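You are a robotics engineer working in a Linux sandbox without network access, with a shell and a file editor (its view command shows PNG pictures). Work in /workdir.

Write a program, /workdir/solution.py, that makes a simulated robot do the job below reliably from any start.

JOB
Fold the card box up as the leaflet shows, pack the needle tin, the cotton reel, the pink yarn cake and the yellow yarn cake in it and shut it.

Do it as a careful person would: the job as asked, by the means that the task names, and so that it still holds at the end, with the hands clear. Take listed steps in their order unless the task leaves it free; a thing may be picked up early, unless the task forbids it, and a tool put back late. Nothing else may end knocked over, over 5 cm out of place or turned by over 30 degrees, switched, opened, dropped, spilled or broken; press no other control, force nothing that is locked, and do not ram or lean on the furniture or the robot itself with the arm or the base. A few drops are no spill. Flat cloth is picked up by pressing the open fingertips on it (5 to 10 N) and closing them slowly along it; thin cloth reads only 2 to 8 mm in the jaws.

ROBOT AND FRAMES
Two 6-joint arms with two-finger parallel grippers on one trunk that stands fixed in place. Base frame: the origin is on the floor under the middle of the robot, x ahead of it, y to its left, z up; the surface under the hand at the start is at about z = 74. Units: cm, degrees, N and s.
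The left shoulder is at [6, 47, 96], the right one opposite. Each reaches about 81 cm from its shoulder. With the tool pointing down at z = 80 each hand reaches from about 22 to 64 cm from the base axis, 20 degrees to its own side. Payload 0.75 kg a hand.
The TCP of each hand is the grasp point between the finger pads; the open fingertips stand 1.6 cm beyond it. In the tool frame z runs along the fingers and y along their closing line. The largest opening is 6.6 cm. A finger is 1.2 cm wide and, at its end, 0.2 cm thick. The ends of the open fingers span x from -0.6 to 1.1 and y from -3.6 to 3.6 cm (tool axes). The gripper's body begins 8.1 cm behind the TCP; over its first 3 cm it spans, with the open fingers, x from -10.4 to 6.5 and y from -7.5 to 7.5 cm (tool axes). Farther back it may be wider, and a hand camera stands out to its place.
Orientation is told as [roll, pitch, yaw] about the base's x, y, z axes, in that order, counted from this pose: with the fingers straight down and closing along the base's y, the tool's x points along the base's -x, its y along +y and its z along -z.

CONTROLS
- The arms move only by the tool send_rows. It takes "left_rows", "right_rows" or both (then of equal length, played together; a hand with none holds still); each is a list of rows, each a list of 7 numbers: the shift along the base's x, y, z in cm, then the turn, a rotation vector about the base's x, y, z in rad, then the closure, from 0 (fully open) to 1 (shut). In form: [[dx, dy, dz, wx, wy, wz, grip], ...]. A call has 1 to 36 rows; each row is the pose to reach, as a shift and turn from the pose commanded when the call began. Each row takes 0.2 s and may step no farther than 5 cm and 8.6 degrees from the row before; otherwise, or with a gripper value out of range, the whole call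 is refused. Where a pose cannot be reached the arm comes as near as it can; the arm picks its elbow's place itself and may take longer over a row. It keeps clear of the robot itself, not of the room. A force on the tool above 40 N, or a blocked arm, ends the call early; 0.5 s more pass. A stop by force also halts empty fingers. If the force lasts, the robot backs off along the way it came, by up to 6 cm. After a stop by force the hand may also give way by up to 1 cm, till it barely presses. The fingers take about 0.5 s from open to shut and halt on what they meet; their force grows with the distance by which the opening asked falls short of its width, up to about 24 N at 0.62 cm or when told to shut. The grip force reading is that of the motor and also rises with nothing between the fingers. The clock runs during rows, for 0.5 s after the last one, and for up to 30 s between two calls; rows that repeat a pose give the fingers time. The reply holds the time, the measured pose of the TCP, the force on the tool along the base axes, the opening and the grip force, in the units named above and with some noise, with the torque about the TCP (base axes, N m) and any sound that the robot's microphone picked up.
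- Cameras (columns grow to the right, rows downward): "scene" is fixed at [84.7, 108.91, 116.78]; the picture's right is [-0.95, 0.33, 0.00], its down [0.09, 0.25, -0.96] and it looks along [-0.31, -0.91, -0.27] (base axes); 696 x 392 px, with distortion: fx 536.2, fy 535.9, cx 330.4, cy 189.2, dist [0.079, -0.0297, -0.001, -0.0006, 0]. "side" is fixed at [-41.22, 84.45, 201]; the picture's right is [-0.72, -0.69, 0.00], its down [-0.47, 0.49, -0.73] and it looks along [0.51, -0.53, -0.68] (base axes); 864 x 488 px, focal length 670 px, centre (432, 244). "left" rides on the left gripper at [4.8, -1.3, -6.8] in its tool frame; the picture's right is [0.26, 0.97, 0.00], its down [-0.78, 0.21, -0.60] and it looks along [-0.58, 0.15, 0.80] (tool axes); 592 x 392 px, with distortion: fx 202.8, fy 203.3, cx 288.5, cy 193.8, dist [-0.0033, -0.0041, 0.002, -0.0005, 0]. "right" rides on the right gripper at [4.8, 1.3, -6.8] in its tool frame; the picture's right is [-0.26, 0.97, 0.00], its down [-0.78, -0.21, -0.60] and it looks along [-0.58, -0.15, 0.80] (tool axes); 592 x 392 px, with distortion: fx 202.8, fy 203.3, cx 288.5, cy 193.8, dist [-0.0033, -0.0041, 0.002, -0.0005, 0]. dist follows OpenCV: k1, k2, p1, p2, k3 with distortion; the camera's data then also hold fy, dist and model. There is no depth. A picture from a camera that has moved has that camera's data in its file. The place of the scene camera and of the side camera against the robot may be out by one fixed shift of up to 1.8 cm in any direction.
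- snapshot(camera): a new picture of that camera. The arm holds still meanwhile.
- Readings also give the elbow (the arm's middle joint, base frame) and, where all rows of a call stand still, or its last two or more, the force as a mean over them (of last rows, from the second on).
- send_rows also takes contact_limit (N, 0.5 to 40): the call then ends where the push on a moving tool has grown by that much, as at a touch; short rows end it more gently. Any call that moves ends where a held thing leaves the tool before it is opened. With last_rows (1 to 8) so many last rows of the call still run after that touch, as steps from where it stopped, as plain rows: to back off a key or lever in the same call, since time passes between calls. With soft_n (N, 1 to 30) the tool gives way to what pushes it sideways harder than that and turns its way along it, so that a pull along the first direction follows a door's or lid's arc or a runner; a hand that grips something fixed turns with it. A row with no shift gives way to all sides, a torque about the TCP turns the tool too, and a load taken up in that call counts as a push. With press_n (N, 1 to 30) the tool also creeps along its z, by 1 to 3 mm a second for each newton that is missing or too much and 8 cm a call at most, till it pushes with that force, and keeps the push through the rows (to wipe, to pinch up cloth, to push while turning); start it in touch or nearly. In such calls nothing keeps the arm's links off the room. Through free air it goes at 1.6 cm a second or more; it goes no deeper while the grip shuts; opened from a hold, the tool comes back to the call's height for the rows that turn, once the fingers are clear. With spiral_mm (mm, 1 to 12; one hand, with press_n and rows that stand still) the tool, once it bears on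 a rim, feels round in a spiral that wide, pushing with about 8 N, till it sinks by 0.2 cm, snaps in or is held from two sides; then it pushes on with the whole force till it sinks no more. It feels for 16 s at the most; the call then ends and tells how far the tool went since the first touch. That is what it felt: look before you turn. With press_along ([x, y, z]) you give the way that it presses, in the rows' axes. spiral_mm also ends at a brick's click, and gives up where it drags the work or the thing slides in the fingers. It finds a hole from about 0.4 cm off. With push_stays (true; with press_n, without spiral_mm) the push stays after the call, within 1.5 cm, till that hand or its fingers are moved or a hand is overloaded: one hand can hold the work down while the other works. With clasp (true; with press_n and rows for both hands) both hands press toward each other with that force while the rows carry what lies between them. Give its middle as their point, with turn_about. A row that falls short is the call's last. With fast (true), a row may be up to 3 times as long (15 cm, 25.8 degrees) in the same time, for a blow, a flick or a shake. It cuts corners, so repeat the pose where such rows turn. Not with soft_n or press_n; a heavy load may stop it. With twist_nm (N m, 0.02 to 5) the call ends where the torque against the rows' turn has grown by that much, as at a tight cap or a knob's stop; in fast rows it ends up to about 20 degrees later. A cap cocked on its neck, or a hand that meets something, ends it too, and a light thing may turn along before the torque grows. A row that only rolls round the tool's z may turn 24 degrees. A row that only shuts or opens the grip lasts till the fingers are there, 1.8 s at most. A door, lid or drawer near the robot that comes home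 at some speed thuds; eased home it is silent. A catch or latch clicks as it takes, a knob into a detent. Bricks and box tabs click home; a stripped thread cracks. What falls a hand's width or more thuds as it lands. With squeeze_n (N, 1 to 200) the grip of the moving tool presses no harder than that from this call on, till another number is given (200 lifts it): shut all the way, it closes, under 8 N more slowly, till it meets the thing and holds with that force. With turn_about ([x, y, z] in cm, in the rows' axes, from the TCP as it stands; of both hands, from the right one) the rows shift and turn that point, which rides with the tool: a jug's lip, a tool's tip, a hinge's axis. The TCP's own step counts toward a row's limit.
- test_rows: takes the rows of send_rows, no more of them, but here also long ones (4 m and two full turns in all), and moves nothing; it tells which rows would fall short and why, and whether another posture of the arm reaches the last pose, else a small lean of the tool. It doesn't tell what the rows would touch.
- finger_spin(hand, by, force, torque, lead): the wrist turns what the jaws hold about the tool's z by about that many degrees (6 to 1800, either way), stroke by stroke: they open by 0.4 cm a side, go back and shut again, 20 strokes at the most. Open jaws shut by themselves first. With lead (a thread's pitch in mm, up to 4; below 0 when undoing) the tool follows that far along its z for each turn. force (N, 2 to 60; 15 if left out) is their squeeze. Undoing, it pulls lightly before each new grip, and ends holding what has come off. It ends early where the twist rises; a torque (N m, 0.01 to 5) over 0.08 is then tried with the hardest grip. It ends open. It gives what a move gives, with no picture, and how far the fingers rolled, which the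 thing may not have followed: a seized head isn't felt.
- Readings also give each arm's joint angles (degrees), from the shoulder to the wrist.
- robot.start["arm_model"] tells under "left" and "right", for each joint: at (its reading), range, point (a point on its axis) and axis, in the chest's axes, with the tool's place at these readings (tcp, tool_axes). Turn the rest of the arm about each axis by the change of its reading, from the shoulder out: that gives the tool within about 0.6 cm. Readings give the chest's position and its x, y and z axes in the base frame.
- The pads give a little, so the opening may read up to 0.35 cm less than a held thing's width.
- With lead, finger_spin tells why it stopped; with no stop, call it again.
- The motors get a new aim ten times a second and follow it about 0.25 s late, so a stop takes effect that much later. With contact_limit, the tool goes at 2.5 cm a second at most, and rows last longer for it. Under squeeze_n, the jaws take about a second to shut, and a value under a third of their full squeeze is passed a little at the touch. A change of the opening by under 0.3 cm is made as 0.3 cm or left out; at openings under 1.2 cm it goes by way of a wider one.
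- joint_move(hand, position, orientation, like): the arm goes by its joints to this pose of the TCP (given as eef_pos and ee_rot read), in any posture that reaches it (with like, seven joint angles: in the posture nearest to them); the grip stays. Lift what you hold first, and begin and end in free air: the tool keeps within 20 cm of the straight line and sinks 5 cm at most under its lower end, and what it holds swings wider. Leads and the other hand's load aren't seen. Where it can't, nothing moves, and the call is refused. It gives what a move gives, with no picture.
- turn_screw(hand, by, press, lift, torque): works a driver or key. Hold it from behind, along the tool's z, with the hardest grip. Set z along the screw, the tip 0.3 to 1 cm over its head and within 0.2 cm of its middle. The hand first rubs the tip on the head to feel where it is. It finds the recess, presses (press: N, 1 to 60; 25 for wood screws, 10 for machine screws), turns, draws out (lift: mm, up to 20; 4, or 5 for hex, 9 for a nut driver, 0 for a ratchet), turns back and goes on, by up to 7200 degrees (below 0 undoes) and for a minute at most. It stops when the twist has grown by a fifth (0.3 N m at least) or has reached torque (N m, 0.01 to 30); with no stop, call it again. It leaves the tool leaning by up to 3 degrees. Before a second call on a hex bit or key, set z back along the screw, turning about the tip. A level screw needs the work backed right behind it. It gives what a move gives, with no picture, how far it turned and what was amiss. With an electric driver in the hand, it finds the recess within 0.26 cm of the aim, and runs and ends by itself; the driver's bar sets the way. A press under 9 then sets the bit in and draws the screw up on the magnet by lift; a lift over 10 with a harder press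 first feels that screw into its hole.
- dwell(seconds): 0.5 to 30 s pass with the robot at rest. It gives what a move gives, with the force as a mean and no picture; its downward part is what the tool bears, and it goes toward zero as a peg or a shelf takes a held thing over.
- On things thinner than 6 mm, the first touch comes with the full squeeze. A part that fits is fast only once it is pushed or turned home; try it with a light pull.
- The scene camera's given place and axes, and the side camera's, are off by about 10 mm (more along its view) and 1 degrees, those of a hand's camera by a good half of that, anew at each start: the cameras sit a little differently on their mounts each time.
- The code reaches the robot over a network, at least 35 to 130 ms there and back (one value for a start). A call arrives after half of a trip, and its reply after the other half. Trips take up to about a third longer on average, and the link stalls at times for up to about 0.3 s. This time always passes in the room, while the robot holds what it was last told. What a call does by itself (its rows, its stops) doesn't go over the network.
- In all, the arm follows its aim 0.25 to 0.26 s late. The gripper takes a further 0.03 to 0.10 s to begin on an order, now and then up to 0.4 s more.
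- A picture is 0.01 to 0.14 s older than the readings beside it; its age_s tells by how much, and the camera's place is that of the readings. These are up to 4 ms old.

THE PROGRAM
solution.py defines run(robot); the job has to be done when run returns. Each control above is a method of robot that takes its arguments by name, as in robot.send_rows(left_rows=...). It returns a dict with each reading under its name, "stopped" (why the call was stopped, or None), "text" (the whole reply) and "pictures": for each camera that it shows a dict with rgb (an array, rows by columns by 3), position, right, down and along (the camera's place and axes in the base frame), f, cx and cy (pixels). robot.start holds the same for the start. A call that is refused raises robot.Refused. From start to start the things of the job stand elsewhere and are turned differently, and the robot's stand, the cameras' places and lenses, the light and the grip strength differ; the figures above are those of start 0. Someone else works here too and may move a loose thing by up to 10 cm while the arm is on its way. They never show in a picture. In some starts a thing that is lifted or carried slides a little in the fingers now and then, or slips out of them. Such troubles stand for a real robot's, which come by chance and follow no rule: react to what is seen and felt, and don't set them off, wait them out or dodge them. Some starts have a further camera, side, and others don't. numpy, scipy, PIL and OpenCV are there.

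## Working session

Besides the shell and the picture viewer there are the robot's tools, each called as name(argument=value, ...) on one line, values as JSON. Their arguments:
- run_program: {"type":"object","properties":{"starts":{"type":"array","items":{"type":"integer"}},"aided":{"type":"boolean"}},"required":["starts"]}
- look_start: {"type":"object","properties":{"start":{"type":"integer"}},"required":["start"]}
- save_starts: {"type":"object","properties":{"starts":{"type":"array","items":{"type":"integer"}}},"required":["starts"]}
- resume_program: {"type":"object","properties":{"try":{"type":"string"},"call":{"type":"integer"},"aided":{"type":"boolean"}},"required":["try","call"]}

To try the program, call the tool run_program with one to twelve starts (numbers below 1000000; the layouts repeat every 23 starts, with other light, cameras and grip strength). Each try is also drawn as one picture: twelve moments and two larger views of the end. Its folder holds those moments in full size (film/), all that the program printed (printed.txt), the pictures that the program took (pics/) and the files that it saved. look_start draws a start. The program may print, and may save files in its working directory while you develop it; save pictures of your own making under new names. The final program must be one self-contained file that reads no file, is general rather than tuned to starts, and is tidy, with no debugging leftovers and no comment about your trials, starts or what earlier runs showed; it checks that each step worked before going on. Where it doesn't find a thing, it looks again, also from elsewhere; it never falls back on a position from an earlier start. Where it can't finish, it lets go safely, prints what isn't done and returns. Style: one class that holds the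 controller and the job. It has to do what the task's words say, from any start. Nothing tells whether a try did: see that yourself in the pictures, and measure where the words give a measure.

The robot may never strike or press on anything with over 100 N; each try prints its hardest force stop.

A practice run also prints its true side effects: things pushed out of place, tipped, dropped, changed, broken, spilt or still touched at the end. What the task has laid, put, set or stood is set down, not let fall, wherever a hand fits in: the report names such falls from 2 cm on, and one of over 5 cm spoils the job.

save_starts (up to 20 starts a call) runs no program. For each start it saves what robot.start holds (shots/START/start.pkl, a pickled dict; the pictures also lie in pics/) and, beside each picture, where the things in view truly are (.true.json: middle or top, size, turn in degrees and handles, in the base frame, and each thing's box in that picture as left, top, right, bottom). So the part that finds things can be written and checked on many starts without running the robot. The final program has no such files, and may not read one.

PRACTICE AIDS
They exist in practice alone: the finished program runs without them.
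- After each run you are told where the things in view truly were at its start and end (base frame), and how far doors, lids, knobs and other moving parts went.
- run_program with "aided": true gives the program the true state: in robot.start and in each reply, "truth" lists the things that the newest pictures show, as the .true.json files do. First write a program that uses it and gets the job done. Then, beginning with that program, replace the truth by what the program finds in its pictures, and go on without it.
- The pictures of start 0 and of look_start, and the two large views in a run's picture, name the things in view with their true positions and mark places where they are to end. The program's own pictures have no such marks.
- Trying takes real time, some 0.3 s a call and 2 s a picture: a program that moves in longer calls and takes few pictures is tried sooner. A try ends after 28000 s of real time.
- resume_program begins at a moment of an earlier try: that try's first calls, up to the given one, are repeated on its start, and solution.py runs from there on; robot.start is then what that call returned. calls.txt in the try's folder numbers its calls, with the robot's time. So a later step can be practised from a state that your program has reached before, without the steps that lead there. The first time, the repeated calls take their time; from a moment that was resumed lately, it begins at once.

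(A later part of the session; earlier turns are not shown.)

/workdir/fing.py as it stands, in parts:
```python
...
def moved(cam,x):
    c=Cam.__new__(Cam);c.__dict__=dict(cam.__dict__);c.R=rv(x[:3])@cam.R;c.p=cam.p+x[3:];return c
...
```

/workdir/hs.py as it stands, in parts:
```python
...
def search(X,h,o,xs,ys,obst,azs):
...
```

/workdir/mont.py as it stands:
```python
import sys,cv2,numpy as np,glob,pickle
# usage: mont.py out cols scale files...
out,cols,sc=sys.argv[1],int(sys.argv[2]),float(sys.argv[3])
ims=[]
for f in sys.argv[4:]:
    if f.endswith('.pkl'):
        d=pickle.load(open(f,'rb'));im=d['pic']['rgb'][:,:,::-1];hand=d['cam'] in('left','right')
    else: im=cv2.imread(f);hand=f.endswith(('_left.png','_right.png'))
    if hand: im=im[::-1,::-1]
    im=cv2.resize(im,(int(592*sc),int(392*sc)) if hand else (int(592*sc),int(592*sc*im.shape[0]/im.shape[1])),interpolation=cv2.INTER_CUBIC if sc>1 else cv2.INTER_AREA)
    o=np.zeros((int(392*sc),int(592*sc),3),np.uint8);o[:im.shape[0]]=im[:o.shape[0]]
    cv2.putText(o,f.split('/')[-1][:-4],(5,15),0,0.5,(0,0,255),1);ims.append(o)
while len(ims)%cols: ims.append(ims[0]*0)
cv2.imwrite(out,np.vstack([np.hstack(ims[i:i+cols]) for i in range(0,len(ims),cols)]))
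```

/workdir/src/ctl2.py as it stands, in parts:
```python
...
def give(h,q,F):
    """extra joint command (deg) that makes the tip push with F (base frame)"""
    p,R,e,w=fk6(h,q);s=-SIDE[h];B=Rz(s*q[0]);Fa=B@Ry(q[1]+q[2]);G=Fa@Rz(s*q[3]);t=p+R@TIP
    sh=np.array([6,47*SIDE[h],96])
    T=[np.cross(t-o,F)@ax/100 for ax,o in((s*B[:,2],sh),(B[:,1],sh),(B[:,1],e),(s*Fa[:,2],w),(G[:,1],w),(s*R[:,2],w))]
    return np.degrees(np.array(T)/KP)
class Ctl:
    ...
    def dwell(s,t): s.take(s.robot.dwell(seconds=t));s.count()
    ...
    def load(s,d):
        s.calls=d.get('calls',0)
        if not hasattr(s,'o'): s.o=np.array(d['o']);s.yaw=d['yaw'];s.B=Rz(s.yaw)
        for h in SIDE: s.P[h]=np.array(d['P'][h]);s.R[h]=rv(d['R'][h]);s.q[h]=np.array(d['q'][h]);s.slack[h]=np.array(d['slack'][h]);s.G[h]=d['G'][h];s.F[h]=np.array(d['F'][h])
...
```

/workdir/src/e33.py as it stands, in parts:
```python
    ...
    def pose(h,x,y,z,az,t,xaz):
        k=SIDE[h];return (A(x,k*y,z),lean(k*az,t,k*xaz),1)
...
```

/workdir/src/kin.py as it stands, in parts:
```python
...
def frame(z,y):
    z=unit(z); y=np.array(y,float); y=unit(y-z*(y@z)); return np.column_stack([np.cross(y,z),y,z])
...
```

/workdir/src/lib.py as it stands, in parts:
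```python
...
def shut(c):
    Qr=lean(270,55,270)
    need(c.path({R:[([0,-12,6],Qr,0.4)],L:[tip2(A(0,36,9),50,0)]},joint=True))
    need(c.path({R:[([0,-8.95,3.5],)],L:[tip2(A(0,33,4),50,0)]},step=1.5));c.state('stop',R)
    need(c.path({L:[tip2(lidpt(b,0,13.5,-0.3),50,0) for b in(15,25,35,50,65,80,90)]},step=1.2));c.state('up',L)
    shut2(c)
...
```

run_program(starts=[12], aided=true)

```text
start 12: the program ran to its end; ended at 64 s after 38 calls; force stops 0; side effects: none; picture: runs/078_start12/film.png
truly, at the start (base frame, cm): card box middle [41.5, -0.7, 74.1], turned 23.0 degrees; needle tin middle [42.6, -35.3, 74.9], turned 62.0 degrees; card box inside top [41.4, -0.6, 74.3], turned 23.0 degrees; cotton reel middle [50.9, -46.1, 75.1], turned -140.0 degrees; pink yarn cake middle [48.8, 33.5, 75.2], turned 65.0 degrees; yellow yarn cake middle [65.1, 24.0, 75.2], turned 110.0 degrees; card box back wall middle [37.0, 9.7, 74.1], turned to -0.0 degrees (shut 90.0, open 0.0); card box lid middle [32.7, 19.6, 74.1], turned to -0.0 degrees (shut 90.0, open 0.0); card box left back ear middle [27.1, 5.3, 74.1], turned to 0.0 degrees (shut 90.0, open 0.0); card box left lid wing middle [23.6, 16.0, 74.1], turned to 0.0 degrees (shut 90.0, open 0.0); card box right lid wing middle [41.5, 23.8, 74.1], turned to 0.0 degrees (shut 90.0, open 0.0); card box right back ear middle [46.9, 13.9, 74.1], turned to 0.0 degrees (shut 90.0, open 0.0); card box lid flap middle [28.6, 29.1, 74.1], turned to 0.0 degrees (shut 90.0, open 0.0); card box left side middle [31.5, -5.0, 74.1], turned to -0.0 degrees (shut 90.0, open 0.0); card box left front ear middle [36.0, -15.4, 74.1], turned to -0.0 degrees (shut 90.0, open 0.0); card box right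 side middle [51.4, 3.5, 74.1], turned to -0.0 degrees (shut 90.0, open 0.0)
truly, at the end (base frame, cm): card box middle [41.5, -0.7, 74.1], turned 23.0 degrees; needle tin middle [42.6, -35.3, 74.9], turned 62.0 degrees; card box inside top [41.4, -0.6, 74.3], turned 23.0 degrees; cotton reel middle [50.9, -46.1, 75.1], turned -140.0 degrees; pink yarn cake middle [48.8, 33.5, 75.2], turned 65.0 degrees; yellow yarn cake middle [65.1, 24.0, 75.2], turned 110.0 degrees; card box right lid wing middle [41.5, 23.8, 74.1], turned to 0.0 degrees (shut 90.0, open 0.0); card box lid flap middle [28.6, 29.1, 74.1], turned to 0.0 degrees (shut 90.0, open 0.0); card box lid middle [32.7, 19.6, 74.1], turned to -0.0 degrees (shut 90.0, open 0.0); card box left front ear middle [36.0, -15.4, 74.1], turned to -0.0 degrees (shut 90.0, open 0.0); card box inner wall middle [48.3, -16.6, 74.1], turned to -0.0 degrees (shut 90.0, open 0.0); card box wall top middle [47.2, -13.9, 74.1], turned to -0.0 degrees (shut 90.0, open 0.0); card box right back ear middle [46.9, 13.9, 74.1], turned to 0.0 degrees (shut 90.0, open 0.0); card box front wall middle [46.0, -11.1, 74.1], turned to -0.0 degrees (shut 90.0, open 0.0); card box back wall middle [37.0, 9.7, 74.1], turned to -0.0 degrees (shut 90.0, open 0.0); card box left lid wing middle [23.6, 16.0, 74.1], turned to 0.0 degrees (shut 90.0, open 0.0)
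truly, parts that move: card box back wall turns from 90 (shut) to 0 (open) degrees: -0 at the start, -0 to -0 on the way, -0 at the end; card box lid turns from 90 (shut) to 0 (open) degrees: -0 at the start, -0 to -0 on the way, -0 at the end; card box left back ear turns from 90 (shut) to 0 (open) degrees: 0 at the start, 0 to 0 on the way, 0 at the end; card box left lid wing turns from 90 (shut) to 0 (open) degrees: 0 at the start, 0 to 0 on the way, 0 at the end; card box right lid wing turns from 90 (shut) to 0 (open) degrees: 0 at the start, 0 to 0 on the way, 0 at the end; card box right back ear turns from 90 (shut) to 0 (open) degrees: 0 at the start, 0 to 0 on the way, 0 at the end; card box lid flap turns from 90 (shut) to 0 (open) degrees: 0 at the start, 0 to 0 on the way, 0 at the end; card box left side turns from 90 (shut) to 0 (open) degrees: -0 at the start, -0 to -0 on the way, -0 at the end
 -0.6, 74.3], 'size': [13.6, 13.6], 'yaw': 23.0}, {'name': 'cotton reel', 'centre': [50.9, -46.1, 75.1], 'size': [4.0, 4.0, 2.3], 'yaw': -140.0, 'tilt': 0, 'foot_top_z': [74.0, 76.3]}, {'name': 'pink yarn cake', 'centre': [48.8, 33.5, 75.2], 'size': [4.8, 4.8, 2.4], 'yaw': 65.0, 'tilt': 0, 'foot_top_z': [74.0, 76.4]}, {'name': 'yellow yarn cake', 'centre': [65.1, 24.0, 75.2], 'size': [4.8, 4.8, 2.4], 'yaw': 110.0, 'tilt': 0, 'foot_top_z': [74.0, 76.4]}, {'name': 'card box right lid wing', 'centre': [41.5, 23.8, 74.1], 'handles': [[42.5, 25.5, 74.1]], 'moves': 'turns', 'axis': [0.4, -0.92, 0.0], 'pivot': [39.8, 22.6, 74.1], 'now': 0.0, 'shut_open': [90.0, 0.0]}, {'name': 'card box lid flap', 'centre': [28.6, 29.1, 74.1], 'handles': [[28.0, 30.4, 74.1]], 'moves': 'turns', 'axis': [0.92, 0.4, 0.0], 'pivot': [29.5, 27.0, 74.1], 'now': 0.0, 'shut_open': [90.0, 0.0]},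 {'name': 'card box lid', 'centre': [32.7, 19.6, 74.1], 'moves': 'turns', 'axis': [0.92, 0.4, 0.0], 'pivot': [35.9, 12.1, 74.1], 'now': -0.0, 'shut_open': [90.0, 0.0]}, {'name': 'card box left front ear', 'centre': [36.0, -15.4, 74.1], 'handles': [[37.9, -17.0, 74.1]], 'moves': 'turns', 'axis': [-0.92, -0.4, 0.0], 'pivot': [34.8, -12.7, 74.1], 'now': -0.0, 'shut_open': [90.0, 0.0]}, {'name': 'card box inner wall', 'centre': [48.3, -16.6, 74.1], 'handles': [[49.0, -18.2, 74.1]], 'moves': 'turns', 'axis': [-0.92, -0.4, 0.0], 'pivot': [47.3, -14.2, 74.1], 'now': -0.0, 'shut_open': [90.0, 0.0]}, {'name': 'card box wall top', 'centre': [47.2, -13.9, 74.1], 'moves': 'turns', 'axis': [-0.92, -0.4, 0.0], 'pivot': [47.0, -13.6, 74.1], 'now': -0.0, 'shut_open': [90.0, 0.0]}, {'name': 'card box right back ear', 'centre': [46.9, 13.9, 74.1], 'handles': [[45.6, 15.8, 74.1]], 'moves': 'turns', 'axis': [0.92, 0.4, 0.0], 'pivot': [48.2, 11.2, 74.1], 'now': 0.0, 'shut_open': [90.0, 0.0]}, {'name': 'card box front wall', 'centre': [46.0, -11.1, 74.1], 'moves': 'turns', 'axis': [-0.92, -0.4, 0.0], 'pivot': [44.9, -8.7, 74.1], 'now': -0.0, 'shut_open': [90.0, 0.0]}, {'name': 'card box back wall', 'centre': [37.0, 9.7, 74.1], 'moves': 'turns', 'axis': [0.92, 0.4, 0.0], 'pivot': [38.0, 7.2, 74.1], 'now': -0.0, 'shut_open': [90.0, 0.0]}, {'name': 'card box left lid wing', 'centre': [23.6, 16.0, 74.1], 'handles': [[21.6, 16.5, 74.1]], 'moves': 'turns', 'axis': [-0.4, 0.92, 0.0], 'pivot': [25.6, 16.5, 74.1], 'now': 0.0, 'shut_open': [90.0, 0.0]}], 'pictures': {}}
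dict_keys(['stopped', 'text', 'taken', 'truth', 'pictures'])
```

```bash
cd /workdir; cut -c1-700 runs/078*/printed.txt | head -40; python3 mont.py v/a.png 4 0.65 runs/078*/snap*.pkl
```

```text
left [32.86, 12.91, 98.24] [0.9, 0.8, -0.3]
 -> [ 33.  13. 101.] [32.72, 13.13, 99.26] [1.8, 1.5, -0.2] 0.9 []
  est cmd [ 32.83  12.99 100.38]
right [36.16, -20.8, 105.03] [-0.8, 1.1, 0.1]
 -> [ 36. -21. 108.] [35.9, -20.99, 106.6] [-1.3, 1.8, 0.1] 0.9 []
  est cmd [ 35.9  -20.99 107.58]
left [0.04 0.03 0.03]
left [-0.02 -0.04 -0.08]
left [-0.13  0.   -0.19]
left [-0.03 -0.13  0.1 ]
left [-0.02 -0.16  0.15]
left [ 0.08 -0.01  0.13]
left [-0.05 -0.04  0.21]
left [-0.02  0.17  0.09]
right [-0.1   0.04  0.08]
right [-0.22 -0.07 -0.03]
right [-0.04 -0.01 -0.16]
right [-0.03 -0.1   0.08]
right [0.11 0.01 0.11]
right [-0.04 -0.03  0.09]
right [ 0.05 -0.04  0.07]
right [ 0.04  0.09 -0.05]
{'stopped': None, 'text': "right hand would fall short: row 1 (row 1: the arm would meet the robot's body; short by 1.9 cm and 0.0 degrees; no clear posture reaches the last pose from here)", 'right hand would fall short': "row 1 (row 1: the arm would meet the robot's body; short by 1.9 cm and 0.0 degrees; no clear posture reaches the last pose from here)", 'truth': [{'name': 'card box', 'centre': [41.5, -0.7, 74.1], 'size': [16.3, 17.3, 0.3], 'yaw': 23.0, 'tilt': 0, 'foot_top_z': [74.0, 74.3]}, {'name': 'needle tin', 'centre': [42.6, -35.3, 74.9], 'size': [7.0, 3.0, 1.8], 'yaw': 62.0, 'tilt': 0, 'foot_top_z': [74.0, 75.8]}, {'name': 'card box inside', 'top': [41.4, -0.6, 74.3], 'size': [13.
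{'stopped': None, 'text': 'every row is in reach', 'every row is in reach': '', 'truth': [{'name': 'card box', 'centre': [41.5, -0.7, 74.1], 'size': [16.3, 17.3, 0.3], 'yaw': 23.0, 'tilt': 0, 'foot_top_z': [74.0, 74.3]}, {'name': 'needle tin', 'centre': [42.6, -35.3, 74.9], 'size': [7.0, 3.0, 1.8], 'yaw': 62.0, 'tilt': 0, 'foot_top_z': [74.0, 75.8]}, {'name': 'card box inside', 'top': [41.4, -0.6, 74.3], 'size': [13.6, 13.6], 'yaw': 23.0}, {'name': 'cotton reel', 'centre': [50.9, -46.1, 75.1], 'size': [4.0, 4.0, 2.3], 'yaw': -140.0, 'tilt': 0, 'foot_top_z': [74.0, 76.3]}, {'name': 'pink yarn cake', 'centre': [48.8, 33.5, 75.2], 'size': [4.8, 4.8, 2.4], 'yaw': 65.0, 'tilt': 0, 'foot_top_z': [
dict_keys(['stopped', 'text', 'taken', 'truth', 'pictures'])
```

View /workdir/v/a.png

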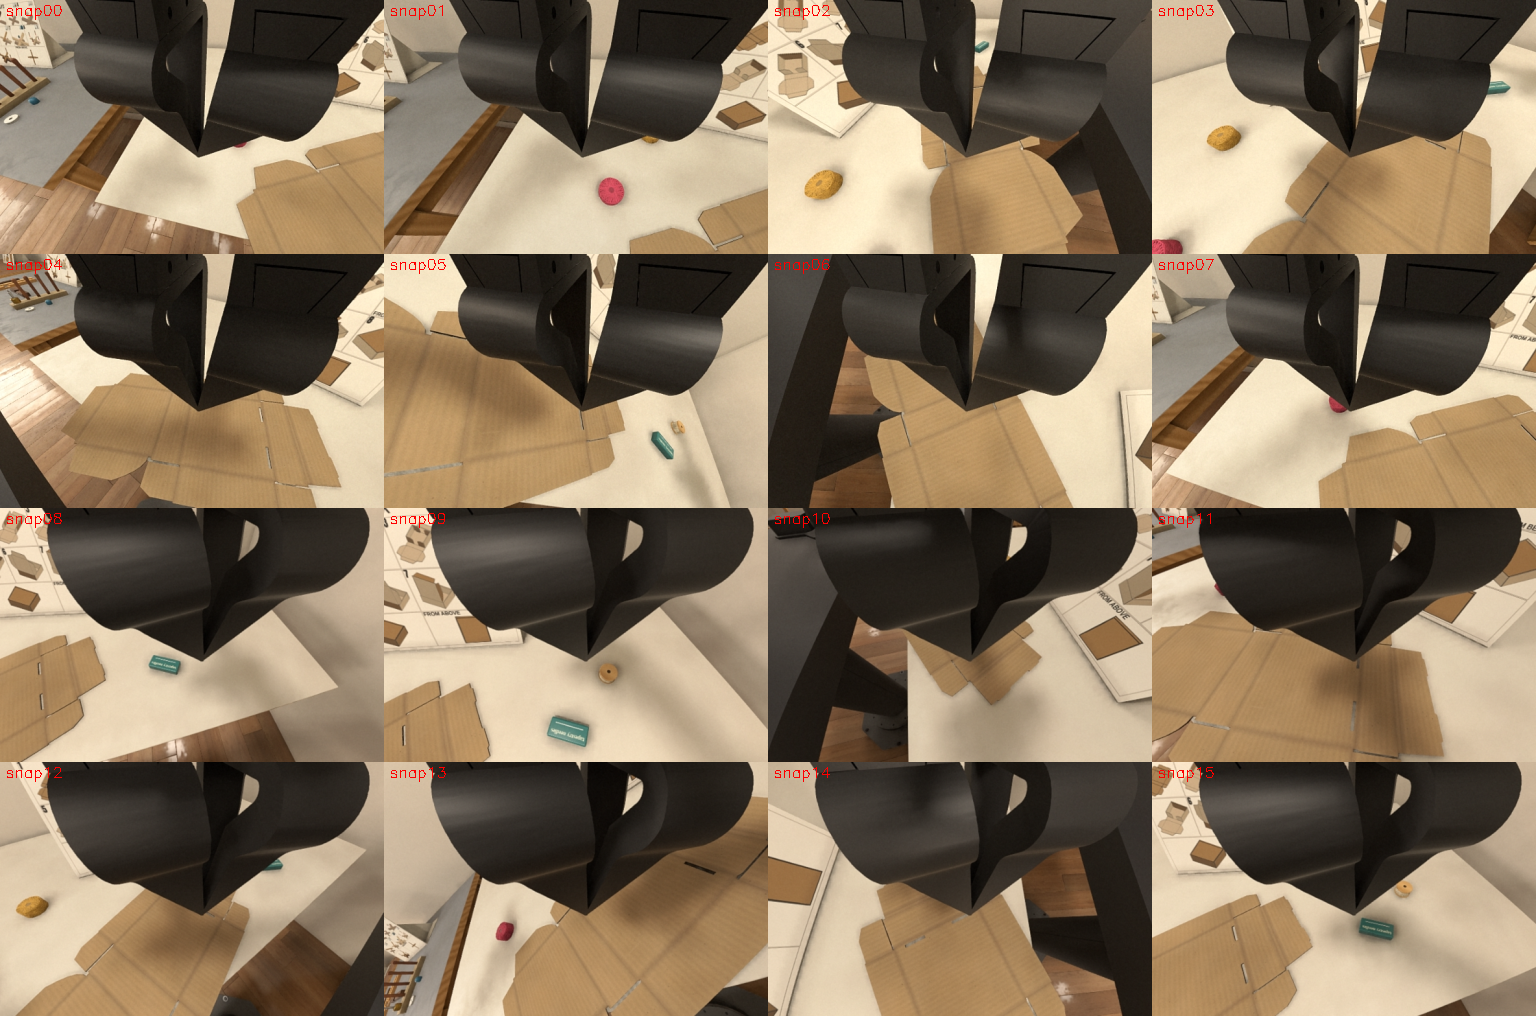

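```bash
cd /workdir; python3 -c "
import pickle;print({k:round(float(v),2) for k,v in pickle.load(open('outline.pkl','rb')).items()})"; grep -h -B1 -A3 "left the tool" runs/0[4-7]*/printed.txt | cut -c1-420 | head -30; echo; grep -h "heard" runs/051*/printed.txt | cut -c1-200; for r in 046 050; do echo "== $r"; cut -c1-130 runs/$r*/printed.txt | head -24; done
```

```text
{'fx1': 6.07, 'fy1': 34.83, 'fx0': 7.24, 'wy0': 29.62, 'wx': 12.22, 'wy1': 27.91, 'wy2': 19.52, 'c1x': 10.89, 'c1y': 17.0, 'c2x': 9.28, 'c2y': 15.1, 'ey': 14.35, 'ex': 13.28, 'ecx': 12.28, 'ecy': 12.34, 'sx': 13.47, 'fwx': 8.1, 'iwx': 7.75, 'iy': -19.78, 'tx0': 2.9, 'tx1': 5.9, 'ty': -20.09, 'eyf': -14.35}
[80] roll135 e[ 0.2 -0.   0.3] o3.23 I=35
  !! ['stopped in row 2 (right hand): the held thing left the tool; the commanded pose is now the measured one']
Traceback (most recent call last):
--
[80] roll135 e[ 0.3 -0.1  0.3] o3.21 F=89 T=98 I=37
  !! ['stopped in row 2 (right hand): the held thing left the tool; the commanded pose is now the measured one']
[82] roll150 e[ 0.3 -0.   0.3] o2.55 T=97 I=53
[83] roll165 e[0.4 0.2 0.4] o1.96 T=96 I=64 x=39.6
[84] shut e[0.4 0.7 1.2] o1.83 B=2 tilt=1
--
[80] roll135 e[ 0.3 -0.1  0.3] o3.21 I=38
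  !! ['stopped in row 2 (right hand): the held thing left the tool; the commanded pose is now the measured one']
[82] roll150 e[ 0.3 -0.   0.4] o2.49 T=97 I=53
[83] roll165 e[0.4 0.1 0.5] o1.93 T=96 I=64 x=39.6
[84] low e[0.7 0.2 1.1] o2.94 F=90 T=97 I=54
--
[79] roll120 e[0.2 0.  0.2] o4.03 T=98 I=19 eFR=90
  !! ['stopped in row 2 (right hand): the held thing left the tool; the commanded pose is now the measured one']
left [ 0.58 -0.55  1.54]
right [0.52 0.49 1.36]
[81] roll135 e[ 0.3 -0.   0.2] o3.51 T=97 I=35

== 046
[74] let go e[0.1 0.  0.1] o6.48 F=41 T=1 I=1 SL=90 SR=88 eFR=91 eBL=90 eBR=90 x=39.5 y=-3.0 yaw=1.0
[75] up e[-0.1  0.4  0.1] o4.77 F=89 T=4 I=3 eFL=90
[76] roll75 e[-0.   0.3  0.2] o4.8 F=90 T=59 I=13
[77] roll90 e[0.1 0.1 0.2] o4.84 T=76 I=12
[78] roll105 e[ 0.1 -0.1 -0.1] o4.55 T=96 SR=90
[79] roll120 e[ 0.2 -0.   0.2] o3.93 T=98 I=20 eFR=90
[80] roll135 e[ 0.2 -0.   0.3] o3.23 I=35
  !! ['stopped in row 2 (right hand): the held thing left the tool; the commanded pose is now the measured one']
Traceback (most recent call last):
  File "solution.py", line 256, in run
    roll(c);unhold(c,L)
    ~~~~^^^
  File "solution.py", line 251, in roll
    n=on(b);d=n-A(0.1,zo);go([(*n,np.degrees(np.arctan2(d[1],-d[0])),np.hypot(*d),(0,-f),-1)],step=0.4);c.state(f'roll{b}',R)
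                          ~~^^^^^^^^^^^^^^^^^^^^^^^^^^^^^^^^^^^^^^^^^^^^^^^^^^^^^^^^^^^^^^^^^^^^^^^^^^^
  File "solution.py", line 243, in go
    def go(pts,back=0,**kw): need(c.path({R:[at(*p) for p in pts],L:[(None,None,None,[0,-back,-25])]*len(pts)},**kw))
                             ~~~~^^^^^^^^^^^^^^^^^^^^^^^^^^^^^^^^^^^^^^^^^^^^^^^^^^^^^^^^^^^^^^^^^^^^^^^^^^^^^^^^^^^^
  File "solution.py", line 184, in need
    if not ok: raise Exception('stopped')
== 050
[85] start e[-0.1  0.1  0.1] o0.83 F=90 T=70 I=110 SL=90 SR=89 eFL=90 eFR=90 eBL=90 eBR=90 x=39.5 y=-3.0 yaw=1.0
     [90.0, 70.5, 109.6] 28.7
[86] down e[-0.1  0.1  0.1] o0.83 T=71 x=39.6
     [90.0, 70.6, 109.5] 28.4
[87] 0.4 e[-0.1  0.1  0.1] o0.84 
     [90.0, 70.6, 109.5] 20.5
[88] 0.75 e[-0.1  0.1  0.1] o0.9 I=109
     [89.9, 71.1, 109.0] 6.4
[89] 1.1 e[-0.1  0.1  0.1] o1.11 T=76 I=103
     [89.7, 75.9, 103.1] 0.4
  !! ['heard: click, click']
[90] off e[ 0.  -0.1 -0.2] o0.0 T=80 I=99
     [89.6, 80.5, 98.6] 26.0
[91] 10 e[ 0.  -0.1  0. ] o0.0 
     [89.8, 80.5, 98.6] 26.2
[92] 20 e[-0. -0. -0.] o0.0 T=84 I=95
     [90.1, 84.0, 95.1] 26.0
[93] off e[-0.1 -0.  -0.1] o0.0 
     [89.5, 84.5, 94.7] 26.2
```

```bash
cd /workdir; for r in 044 045 051 066 074 075; do echo "== $r"; grep -v "^ *File\|~~~" runs/$r*/printed.txt | cut -c1-125 | head -34; done; cat clr.py
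```

```text
== 044
[12] lift0 e[-2.   1.9  0.3] o6.58 SR=8 x=39.1 y=-5.5 yaw=1.0
[14] out  
[19] lift1 e[-0.2  0.5  0.3] o6.59 SR=50
[24] top 148 139 e[0.2 0.6 0.6] o2.6 SR=138 eFR=-6 eBR=-6 y=-5.6 yaw=0.0
[26] top 162 143 e[0.6 0.6 1.1] o2.58 SR=142 eFR=-14 eBR=-14
[28] top 172 144 e[1.  0.6 1.5] o2.58 SR=143 eFR=-18 eBR=-18
[29] top 178 146 e[1.2 0.6 1.7] o2.58 SR=145 eFR=-23 eBR=-23
[30] top 178 147 e[1.1 0.6 1.7] o2.58 SR=146 eFR=-26 eBR=-26
[38] held e[1.1 0.6 1.6] o2.58 SR=147 eFR=-30 eBR=-29
[41] off e[0.1 0.2 0.1] o2.55 SR=88 eFR=-14 eBR=-14
[57] lift0 e[-0.4  0.  -0.4] o6.59 SL=24 y=-5.7
[58] out  SL=6 x=39.2
[64] lift1 e[-0.2  0.   0.1] o6.59 SL=44
[69] top 148 142 e[-0.2  0.2  0.3] o2.65 SL=142 SR=87 eFL=-13 eBL=-13
[71] top 159 148 e[-0.3  0.2  0.6] o2.67 SL=149 eFL=-33 eBL=-33
[72] top 164 158 e[-0.1  0.2  0.4] o2.62 SL=158 eFL=-68 eBL=-68
[78] held e[-0.1  0.3  0.3] o2.65 SL=159 eFL=-73 eBL=-73 x=39.3
[81] off e[ 0.1  0.2 -0. ] o2.53 SL=94 eFL=-40 eBL=-40
[93] drag  SL=93 x=38.9 y=-2.8
calls 34
[111] grip e[0.1 0.2 0.3] o0.18 SL=90 eFL=-11 y=-2.9
[121] top e[ 0.1 -0.1  0.2] o0.2 SL=93 eFL=156 eBR=-13
[125] off e[0.2 0.1 0.1] o2.38 SL=91 eFL=90
[133] grip e[ 0.3 -0.   0.5] o0.2 SR=88 eFR=-13 x=39.0
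[143] top e[0.3 0.2 0.6] o0.2 SR=91 eFR=157 x=39.1 yaw=1.0
[147] off e[0.2 0.1 0. ] o2.38 SR=88 eFR=91
[174] grip e[ 0.1 -0.1  0.1] o0.18 T=1 SL=90 eBL=-12 x=39.3 y=-3.0
[184] top e[0.1 0.4 0.1] o0.2 SL=91 eBL=156
[188] off e[ 0.   0.  -0.1] o2.38 SL=90 eBL=90
[196] grip e[0.2 0.  0.4] o0.2 SR=89 eBR=-12
Traceback (most recent call last):
== 045
[63] top e[-0.1 -0.3  0.4] o0.22 T=1 SL=90 SR=92 eFL=90 eFR=91 eBL=90 eBR=156 x=39.3 y=-3.0 yaw=1.0
[64] off e[0.1 0.  0. ] o2.39 SR=88 eBR=90 x=39.4
[66] free  
[70] push e[ 0.1 -0.1 -0.2] o6.59 F=3 T=2 I=2 x=39.5
[71] push e[0.2 0.2 0.2] o6.52 F=12 T=8 I=7
[72] scoop e[0.2 0.3 0.2] o6.51 F=40
[73] up e[-0.1  0.5  0.1] o6.5 F=88 T=7 I=6
[74] roll30 e[0.1 0.  0.1] o6.51 F=90 T=16 I=12
[75] roll60 e[0.1 0.1 0.2] o6.48 T=43 I=13
[76] roll85 e[0.1 0.1 0.2] o6.45 T=67
[77] roll92 e[0.1 0.2 0.2] o0.28 F=78 T=88 I=10
[78] swap e[0.1 0.3 0.2] o0.34 F=73 T=92 SR=89 eFR=88
[79] swap e[ 0.   0.4 -0.1] o6.59 F=75 T=94 I=8 eFR=89
[80] roll110 e[0.1 0.1 0.7] o6.15 F=76 T=89 I=19 SR=90 eFL=92 eFR=90
[81] roll125 e[0.1 0.3 1.6] o4.93 F=75 T=87 I=22 SL=91 eFL=94 eFR=91
[82] roll135 e[0.1 0.8 2.4] o3.72 F=90 T=80 I=12 SL=90 SR=89 eFL=93 eFR=92
  !! ['stopped in row 3 (right hand): the force on the tool passed its limit at 44 N (the readings are from after the stop); 
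Traceback (most recent call last):
Exception: stopped
== 051
[97] drag e[-0.1  0.  -0.2] o0.83 F=90 T=85 I=96 SL=90 SR=89 eBL=90 eBR=90 x=37.7 y=-12.1 yaw=1.0
[98] free e[-0.  -0.1 -0.2] o2.63 T=84 I=95
[103] lift0 e[0.2 0.1 0.2] o6.59 WR=30 y=-12.0
[104] out  WR=9
[106] lift1 e[-0.1  0.1  0.2] o6.59 WR=51
[108] top 140 141 e[-0.1 -0.2 -0. ] o2.53 WR=139 x=37.9 y=-11.9 yaw=2.0
[109] held e[-0.3 -0.2 -0.1] o2.52 WR=141
[110] off e[-0.1  0.1 -0.2] o2.46 WR=84
[117] lift0 e[ 2.   1.  -0.1] o6.57 y=-11.7 yaw=1.0
[118] out  
[120] lift1 e[ 1.8  1.  -0.1] o6.57 
[121] out  
[123] lift2 e[ 1.8  1.  -0.1] o6.57 x=37.8 yaw=0.0
[124] out  y=-11.8
[126] lift3 e[ 1.9  1.  -0.1] o6.57 x=37.7 y=-11.7
[127] out  
[129] lift4 e[ 1.8  1.  -0.1] o6.57 x=37.6 yaw=-1.0
[130] out  
[132] top 140 152 e[ 0.8  0.8 -0.5] o2.49 WR=83
[133] held e[ 0.9  0.7 -0.5] o2.49 
[134] off e[-0.1  0.1 -0.3] o2.49 
[140] lift e[-0.2  0.7 -0.6] o6.59 Fl=21 y=-11.6
[141] down e[-0.1  0.1 -0.2] o6.5 Fl=4
[143] scoop e[-0.  -0.1 -0.2] o6.54 Fl=36
[144] top 165 170 e[-0.5 -0.5 -0.2] o0.0 Fl=172 x=37.7
[145] held e[-0.5 -0.5 -0.2] o0.0 
[146] off e[-0.2  0.1 -0.3] o0.0 Fl=103
[150]   y=-11.5
== 066
[102] tilt e[ 0.1 -0.1 -0.1] o0.85 F=90 T=86 I=95 SL=90 SR=89 eFL=90 eFR=90 eBL=89 eBR=89 x=37.8 y=-9.6 tilt=37
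[104] down e[-0.1 -0.2 -0.2] o0.84 T=84 I=97 x=37.7 y=-12.4 tilt=0
[105] under e[-0.2  0.2 -0.4] o0.0 L=2 Fl=1 y=-12.5
[108] up e[ 0.1  0.2 -0.3] o0.0 L=10 y=-12.6
[109] back e[-0.1  0.2 -0.4] o0.0 L=1
[111] rest  
[113] free  T=83 I=96
[116] pressed e[0.  0.  0.3] o0.0 B=26 L=0 y=-11.5 tilt=26
   lid z 74.1 74.1
   frame [ 37.7  -12.34  74.  ] 0.0
[118] 20s e[0.  0.  0.3] o0.0 
[120] let up e[-0.1 -0.1 -0.1] o0.0 L=-1 y=-12.4 tilt=0
== 074
[177] let up e[-0.1 -0.1  0.1] o0.0 F=90 T=83 I=96 SL=90 SR=89 eBL=89 eBR=89 B=24 L=-1 WR=91 Fl=74 x=38.1 y=-11.5 yaw=1.0
[180] pressed e[ 0.1 -0.   0.3] o0.0 L=0 y=-10.7 tilt=24
   lid z 74.1 74.1
   frame [ 38.17 -11.44  74.  ] 0.7
[185] lift0 e[3.1 1.7 0.1] o4.42 WL=4 x=37.9 y=-10.6 yaw=0.0
[186] out  
[189] lift1 e[-0.7  0.2 -0.4] o4.61 WL=32
[191] top 146 148 e[ 0.2  0.2 -0.1] o2.58 WL=140 x=37.6 y=-10.5 yaw=-3.0 tilt=25
[192] held e[ 0.3  0.2 -0.1] o2.58 WL=142
[193] off e[-0.1  0.2 -0.2] o2.53 WL=84
[195] let up e[-0.  -0.2 -0. ] o0.0 L=-1 x=37.5 y=-11.4 yaw=-2.0 tilt=0
[197] free  
[200] grip pink yarn cake e[-0.3  0.2 -0.4] o4.68 
5.9
[202] down e[-0.4  0.3 -0.4] o4.68 
[41.8, 48.6, 75.2]
[206] drag e[-0.1 -0.3 -0.2] o0.83 T=84 I=97 B=25 x=38.4 y=0.0 yaw=0.0
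[208] free e[-0.1 -0.2 -0.2] o2.63 T=83 I=96 eFR=90
[211] grip needle tin e[-0.2 -0.3 -0.2] o2.95 L=-2
7.4
[213] down e[-0.2 -0.1 -0.1] o2.95 
[35.7, -4.0, 75.2]
[217] grip cotton reel e[-0.1 -0.5 -0.4] o3.63 y=-0.2
8.9
[219] down e[-0.5  0.2 -0.2] o3.63 
[42.5, -3.2, 75.4]
[225] grip pink yarn cake e[-0.4  0.2 -0.6] o4.68 
6.6
[227] down e[-0.3  0.1 -0.2] o4.68 
[35.2, 2.6, 75.5]
[231] grip yellow yarn cake e[-0.3  0.5 -0.7] o4.72 
7.5
[233] down e[-0.3  0.1 -0.3] o4.72 eBL=88
[41.5, 2.7, 75.5]
== 075
   lid z 74.1 74.1
   frame [ 37.81 -11.34  74.  ] -0.4
[191] top 163 162 e[ 0.   0.  -0.1] o2.48 T=83 I=96 SL=90 SR=89 eBL=89 eBR=89 B=24 WL=161 WR=91 Fl=74 x=37.6 y=-10.6 yaw=-2.0
[192] off e[-0.1  0.2 -0.2] o2.46 WL=82
[194] let up e[-0.  -0.2 -0. ] o0.0 F=90 L=-1 y=-11.4 tilt=0
[196] free  
[199] grip pink yarn cake e[-0.3  0.3 -0.4] o4.66 
7.7
[201] down e[-0.1  0.3 -0.4] o4.66 
[42.1, 48.5, 75.2]
[205] drag e[-0.1 -0.3 -0.2] o0.83 T=84 I=97 B=25 L=-2 x=38.6 y=0.0 yaw=-1.0
[207] free e[-0.1 -0.2 -0.2] o2.63 T=83 I=96 eFR=90
[210] grip needle tin e[-0.3 -0.4 -0.4] o2.95 
7.9
[212] down e[-0.2 -0.1 -0.2] o2.95 
[36.0, -4.1, 75.2]
[216] grip cotton reel e[-0.2 -0.5 -0.6] o3.6 y=-0.4
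7.7
[218] down e[-0.5  0.1 -0.2] o3.58 
[42.8, -3.3, 75.4]
[224] grip pink yarn cake e[-0.3  0.3 -0.6] o4.68 
6.8
[226] down e[-0.3  0.1 -0.3] o4.68 
[35.4, 2.5, 75.5]
[230] grip yellow yarn cake e[-0.1  0.4 -0.4] o4.72 
7.5
[232] down e[-0.3  0.1 -0.2] o4.72 
[41.6, 2.5, 75.5]
[236]   y=-0.3
[239] stop e[-0.1 -0.2 -0.3] o3.99 
[240] up e[-0.1  0.2 -0.3] o0.0 L=7
  !! ['stopped in row 24 (left hand): the force on the tool passed its limit at 40 N (the readings are from after the stop); 
Traceback (most recent call last):
import sys,glob
exec(open('src/kin.py').read())
D={'left':[0.3,-0.63,1.0,0.05,-1.34,-3.51],'right':[0.47,-0.11,0.19,-0.81,-0.7,0.45]}
for l in open(glob.glob(f'runs/{sys.argv[1]}*/states.txt')[0]):
    if not l.strip(): continue
    s=eval(l);c=clearance(*[(h,*fk6(h,np.array(s['q'][h])+D[h])[:2],6.6*(1-s['G'][h])) for h in SIDE])
    if c[0]<float(sys.argv[2]): print(s['calls'],c,end='; ')
print()
```

```bash
mkdir -p /workdir/prog; cd /workdir; cat > prog/a_head.py <<'EOF'
"""Fold a card box along its creases, pack four things into it and shut it.

Units are cm, degrees and N.  Moves are given for the fingertips in the box frame: its origin lies
on the table under the middle of the box's floor, y runs toward the lid and x away from the robot.
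The hand on the lid's side is the back hand, the other one the front hand.  Where the lid lies to
the right, the frame is a mirror image and the hands swap their parts.
"""
import re
from collections import namedtuple
from functools import partial
from types import SimpleNamespace

import cv2
import numpy as np
from scipy.ndimage import map_coordinates
from scipy.spatial.transform import Rotation

# The arms.
HANDS = {'left': 1, 'right': -1}
SHOULDER = {'left': np.array([6.0, 47.0, 96.0]), 'right': np.array([6.0, -47.0, 96.0])}
ELBOW_OFFSET, LINK, WRIST_TO_TCP = 5.95, 30.0, 19.98
WRIST_REACH = 58.3
JOINT_LOW = np.array([-174, -103, 3, -174, -104, -172.5])
JOINT_HIGH = np.array([174, 69, 177, 174, 125, 172.5])
JOINT_STIFFNESS = np.array([50, 330, 300, 12, 42, 12.0])  # N m / rad
JOINT_FRICTION = np.array([0.25, 0.23, 0.24, 0.1, 0.11, 0.22])  # lag that it causes, unloaded
GEAR_FRICTION = np.array([0.3, 0.42, 0.35, 0.2, 0.2, 0.2])  # further lag, as a part of the load's
OFFSET_SPREAD = np.array([1.2, 0.7, 0.8, 2.0, 1.5, 2.5])  # how wrong a joint's reading may be
MOUNT_SPREAD = np.array([0.4, 0.4, 0.4, 0.8, 0.8, 0.8])  # the same for a hand camera's mount
TOOL_DOWN = np.diag([-1.0, 1.0, -1.0])
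FINGERTIP = np.array([0.36, 0.0, 1.63])
OPEN = 6.6

# The work place, in the base frame with y counted toward the lid.
TABLE_HEIGHT = 74.0
FOLDING_PLACE, LID_PLACE, PACKING_PLACE = (37.7, -2.3), (38.0, -12.0), (38.3, 0.0)
WORK_AREA = np.array([[20.0, -30.0], [55.5, 36.0]])
# Places to look from, for the left hand: fingertip, then the arguments of lean().
SURVEY = [((47, 40, 20), (0, 0, 180)), ((38, 24, 18), (0, 0, 90)), ((42, 8, 14), (0, 0, 135)),
          ((33, 2, 20), (0, 0, 200)), ((38, -2, 14), (90, 35, 180)), ((40, 10, 16), (90, 25, 260)),
          ((34, 26, 22), (0, 0, 180)), ((30, 42, 20), (0, 0, 180))]
SEARCH = [((36, 34, 22), (0, 0, 180)), ((50, 32, 20), (0, 0, 165)), ((50, 48, 20), (0, 0, 180)),
          ((30, 48, 20), (0, 0, 180)), ((28, 24, 20), (0, 0, 180)), ((40, 12, 22), (0, 0, 180))]

# The things, in the order of packing.  Colours are log(red / green) and log(green / blue) against
# the table's; a slot is a place in the box, with y counted toward the hand that packs it.
Thing = namedtuple('Thing', 'length width height grip redness yellowness slot')
THINGS = {'needle tin': Thing(7.0, 3.0, 1.8, 3.0, (-2, -0.2), (-0.3, 0.2), (-2.5, 3.5)),
          'cotton reel': Thing(4.0, 4.0, 2.3, 3.7, (0.05, 0.3), (0.17, 0.47), (4.3, 3.0)),
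          'pink yarn cake': Thing(4.8, 4.8, 2.4, 4.7, (0.42, 2), (-0.6, 0.1), (-3.2, 2.7)),
          'yellow yarn cake': Thing(4.8, 4.8, 2.4, 4.7, (0.05, 0.4), (0.42, 2), (3.2, 2.7))}

# A fingertip place, a tool orientation, an opening and a force to exert; None keeps what is set.
Way = namedtuple('Way', 'tip tool opening push', defaults=(None,) * 4)
NO_PUSH = np.zeros(3)
INSIDE, OUTSIDE = 1, -1


def vec(*values):
    return np.array(values, float)


def unit(v):
    return v / np.maximum(np.linalg.norm(v, axis=-1, keepdims=True), 1e-9)


def sind(angle):
    return np.sin(np.radians(angle))


def cosd(angle):
    return np.cos(np.radians(angle))


def heading(v):
    return np.degrees(np.arctan2(v[1], v[0]))


def wrapped(angle):
    return (angle + 180) % 360 - 180


def rot(x=0.0, y=0.0, z=0.0):
    """The rotation matrix of a rotation vector."""
    return cv2.Rodrigues(np.radians(vec(x, y, z)))[0]


def turn_between(first, second):
    return Rotation.from_matrix(second @ first.T).as_rotvec(degrees=True)


def lean(toward, tilt, camera):
    """The tool pointing down, its body tilted toward one heading, its camera toward another."""
    return rot(-tilt * sind(toward), tilt * cosd(toward)) @ rot(z=camera - 180) @ TOOL_DOWN


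def robust_step(misfit, x, spread, scale, weight=1.0):
    """One step toward the x that keeps misfit(x) small, outliers aside, and x within its spread."""
    error = misfit(x)
    slope = np.column_stack([(misfit(x + e) - error) * 1e3 for e in np.eye(len(x)) * 1e-3])
    step = np.zeros(len(x))
    for _ in range(8):
        weighted = slope.T * (weight / (scale ** 2 + (error + slope @ step) ** 2))
        covariance = np.linalg.inv(weighted @ slope + np.diag(spread ** -2.0))
        step = -covariance @ (weighted @ error + x / spread ** 2)
    return x + step, np.sqrt(np.diag(covariance))


def panel(parent, crease, outward, corners):
    """A panel of the flat blank, with points along its rim and the rim's direction at each."""
    corners = np.array(corners, float)
    if cv2.contourArea(corners.astype(np.float32), oriented=True) < 0:
        corners = corners[::-1]
    rim, along = [], []
    for start, end in zip(corners, np.roll(corners, -1, axis=0)):
        count = int(np.linalg.norm(end - start) / 0.6) + 1
        rim += [[*(start + (end - start) * (i + 0.5) / count), 0] for i in range(count)]
        along += [[*unit(end - start), 0]] * count
    return SimpleNamespace(parent=parent, crease=vec(*crease, 0), rim=np.array(rim),
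                           along=np.array(along), axis=np.cross(vec(*outward, 0), vec(0, 0, 1)))


def blank():
    """The panels of the blank, parents first.  Paired ones carry the sign of their x."""
    def across(parent, crease, *half):
        outward = (0, np.sign(half[-1][1] - crease))
        return panel(parent, (0, crease), outward, [*half, *[(-x, y) for x, y in half[::-1]]])

    panels = {
        'floor': across(None, -8.66, (8.15, -8.66), (8.15, 8.66)),
        'front wall': across('floor', -8.66, (8.15, -8.66), (8.15, -13.98)),
        'wall top': across('front wall', -13.98, (7.75, -13.98), (7.75, -14.64)),
        'inner wall': across('wall top', -14.64, (7.75, -14.64), (7.75, -19.78), (5.9, -19.78),
                             (5.9, -20.09), (2.9, -20.09), (2.9, -19.78)),
        'back wall': across('floor', 8.66, (8.15, 8.66), (8.15, 13.94)),
        'lid': across('back wall', 13.94, (7.85, 13.94), (7.85, 30.25)),
        'flap': across('lid', 30.25, (7.27, 30.25), (6.07, 34.83))}
    for s in (1, -1):
        panels['side', s] = panel('floor', (s * 8.15, 0), (s, 0), vec(s, 1) * [
            (8.15, -8.31), (13.47, -8.31), (13.47, 8.31), (8.15, 8.31)])
        for end, k in (('front ear', -1), ('back ear', 1)):
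            panels[end, s] = panel(('side', s), (0, k * 8.31), (0, k), vec(s, k) * [
                (8.5, 8.31), (13.28, 8.31), (13.28, 12.34), (12.28, 14.35), (8.5, 14.35)])
        panels['wing', s] = panel('lid', (s * 7.7, 0), (s, 0), vec(s, 1) * [
            (7.7, 14.3), (9.28, 15.1), (10.89, 17.0), (12.22, 19.52), (12.22, 27.91), (7.7, 29.7)])
    return panels


PANELS = blank()
HALF_CARD = 0.14
LID_PANELS = ('lid', 'flap', ('wing', 1), ('wing', -1))


EOF
cat > prog/b_motion.py <<'EOF'
class BoxPacker:
    """The controller of both arms and the job that it does."""

    def __init__(self, robot):
        self.robot = robot
        self.readings = robot.start
        self.sounds = ''
        self.offsets = {hand: np.zeros(6) for hand in HANDS}
        self.mounts = {hand: np.zeros(6) for hand in HANDS}
        self.goal, self.slack, self.sent, self.push = {}, {}, {}, {}
        self.opening = {hand: OPEN for hand in HANDS}
        self.adrift = set()
        self.start_from_readings()
        self.origin, self.axes, self.mirror = vec(0, 0, TABLE_HEIGHT), np.eye(3), 1
        self.front, self.back = 'right', 'left'
        self.table_edge = 15.0
        self.angles = {name: 0.0 for name in PANELS}
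        self.places = {}
        self.surveyed = []
        self.carrying = False

    # The arm's geometry and give.

    @staticmethod
    def arm(hand, joints):
        """The TCP, the tool's axes and each joint's axis and place, in the base frame."""
        s = -HANDS[hand]
        root = rot(z=s * joints[0])
        upper = root @ rot(y=joints[1])
        fore = upper @ rot(y=joints[2])
        rolled = fore @ rot(z=s * joints[3])
        tool = rolled @ rot(y=joints[4]) @ rot(z=s * joints[5])
        shoulder = SHOULDER[hand]
        elbow = shoulder + upper @ vec(ELBOW_OFFSET, 0, LINK)
        wrist = elbow + LINK * fore[:, 2]
        axes = np.array([s * root[:, 2], root[:, 1], root[:, 1], s * fore[:, 2], rolled[:, 1],
                         s * tool[:, 2]])
        places = np.array([shoulder, shoulder, elbow, wrist, wrist, wrist])
        return wrist + WRIST_TO_TCP * tool[:, 2], tool, axes, places

    def joints_for(self, hand, tip, tool):
        """The joint readings for a pose in the box frame; the tool leans in where it's too far."""
        tip = self.origin + self.axes @ tip - SHOULDER[hand]
        tool = self.axes @ tool * vec(1, self.mirror, 1)
        for _ in range(40):
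            wrist = tip - tool @ (FINGERTIP + vec(0, 0, WRIST_TO_TCP))
            if np.linalg.norm(wrist) < WRIST_REACH:
                break
            tool = rot(*0.3 * unit(np.cross(tip, wrist))) @ tool
        else:
            raise RuntimeError('a place is out of reach')
        upper, kink = np.hypot(ELBOW_OFFSET, LINK), heading((LINK, ELBOW_OFFSET))
        bend = np.degrees(np.arccos((wrist @ wrist - upper ** 2 - LINK ** 2) / (2 * upper * LINK)))
        pitch = (heading((wrist[2], np.hypot(*wrist[:2])))
                 - heading((upper + LINK * cosd(bend), LINK * sind(bend))))
        rest = (rot(z=heading(wrist)) @ rot(y=pitch + bend)).T @ tool
        s = -HANDS[hand]
        joints = vec(s * heading(wrist), pitch - kink, bend + kink, s * heading(rest[:, 2]),
                     np.degrees(np.arccos(rest[2, 2])), s * heading((-rest[2, 0], rest[2, 1])))
        return np.clip(joints - self.offsets[hand], JOINT_LOW, JOINT_HIGH)

    def deflection(self, hand, joints, push):
        """How far the soft joints must be told ahead to bear the arm's weight and exert a push."""
        tcp, tool, axes, places = self.arm(hand, joints)
        upper, fore = (places[2] - places[1]) / LINK, (places[3] - places[2]) / LINK
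        x, z, none = tool[:, 0], tool[:, 2], np.zeros(3)
        levers = np.array([none, 0.99 * upper + 0.58 * fore + 0.31 * z, 0.68 * fore + 0.12 * z,
                           0.53 * z, 0.14 * z + 0.1 * x, none])
        weight = (np.cross(levers, vec(0, 0, 1)) * axes).sum(1)
        torque = (np.cross(tcp + tool @ FINGERTIP - places, push) * axes).sum(1) / 100
        return weight + np.degrees(torque / JOINT_STIFFNESS)

    def joints(self, hand):
        return np.delete(self.readings[hand + '_joint angles'], 2)

    def box_pose(self, hand, joints):
        tcp, tool = self.arm(hand, joints + self.offsets[hand])[:2]
        return ((tcp + tool @ FINGERTIP - self.origin) @ self.axes,
                self.axes.T @ tool * vec(1, self.mirror, 1))

    def tip(self, hand):
        """Where the point between the fingertips is."""
        return self.box_pose(hand, self.joints(hand))[0]

    def aim(self, hand):
        """What the hand was last told."""
        return Way(*self.box_pose(hand, self.goal[hand]), self.opening[hand], self.push[hand])

    def gap(self, hand):
        return self.readings[hand + '_opening']

    def in_box_frame(self, place):
        return (vec(place[0], place[1], self.origin[2]) - self.origin) @ self.axes

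    # Moving.

    def note(self, reply):
        self.readings = reply
        self.sounds += ' '.join(re.findall('heard: .*', reply['text']))

    def start_from_readings(self):
        """Guess the commanded poses where they are unknown: at the start and after a stop."""
        for hand in HANDS:
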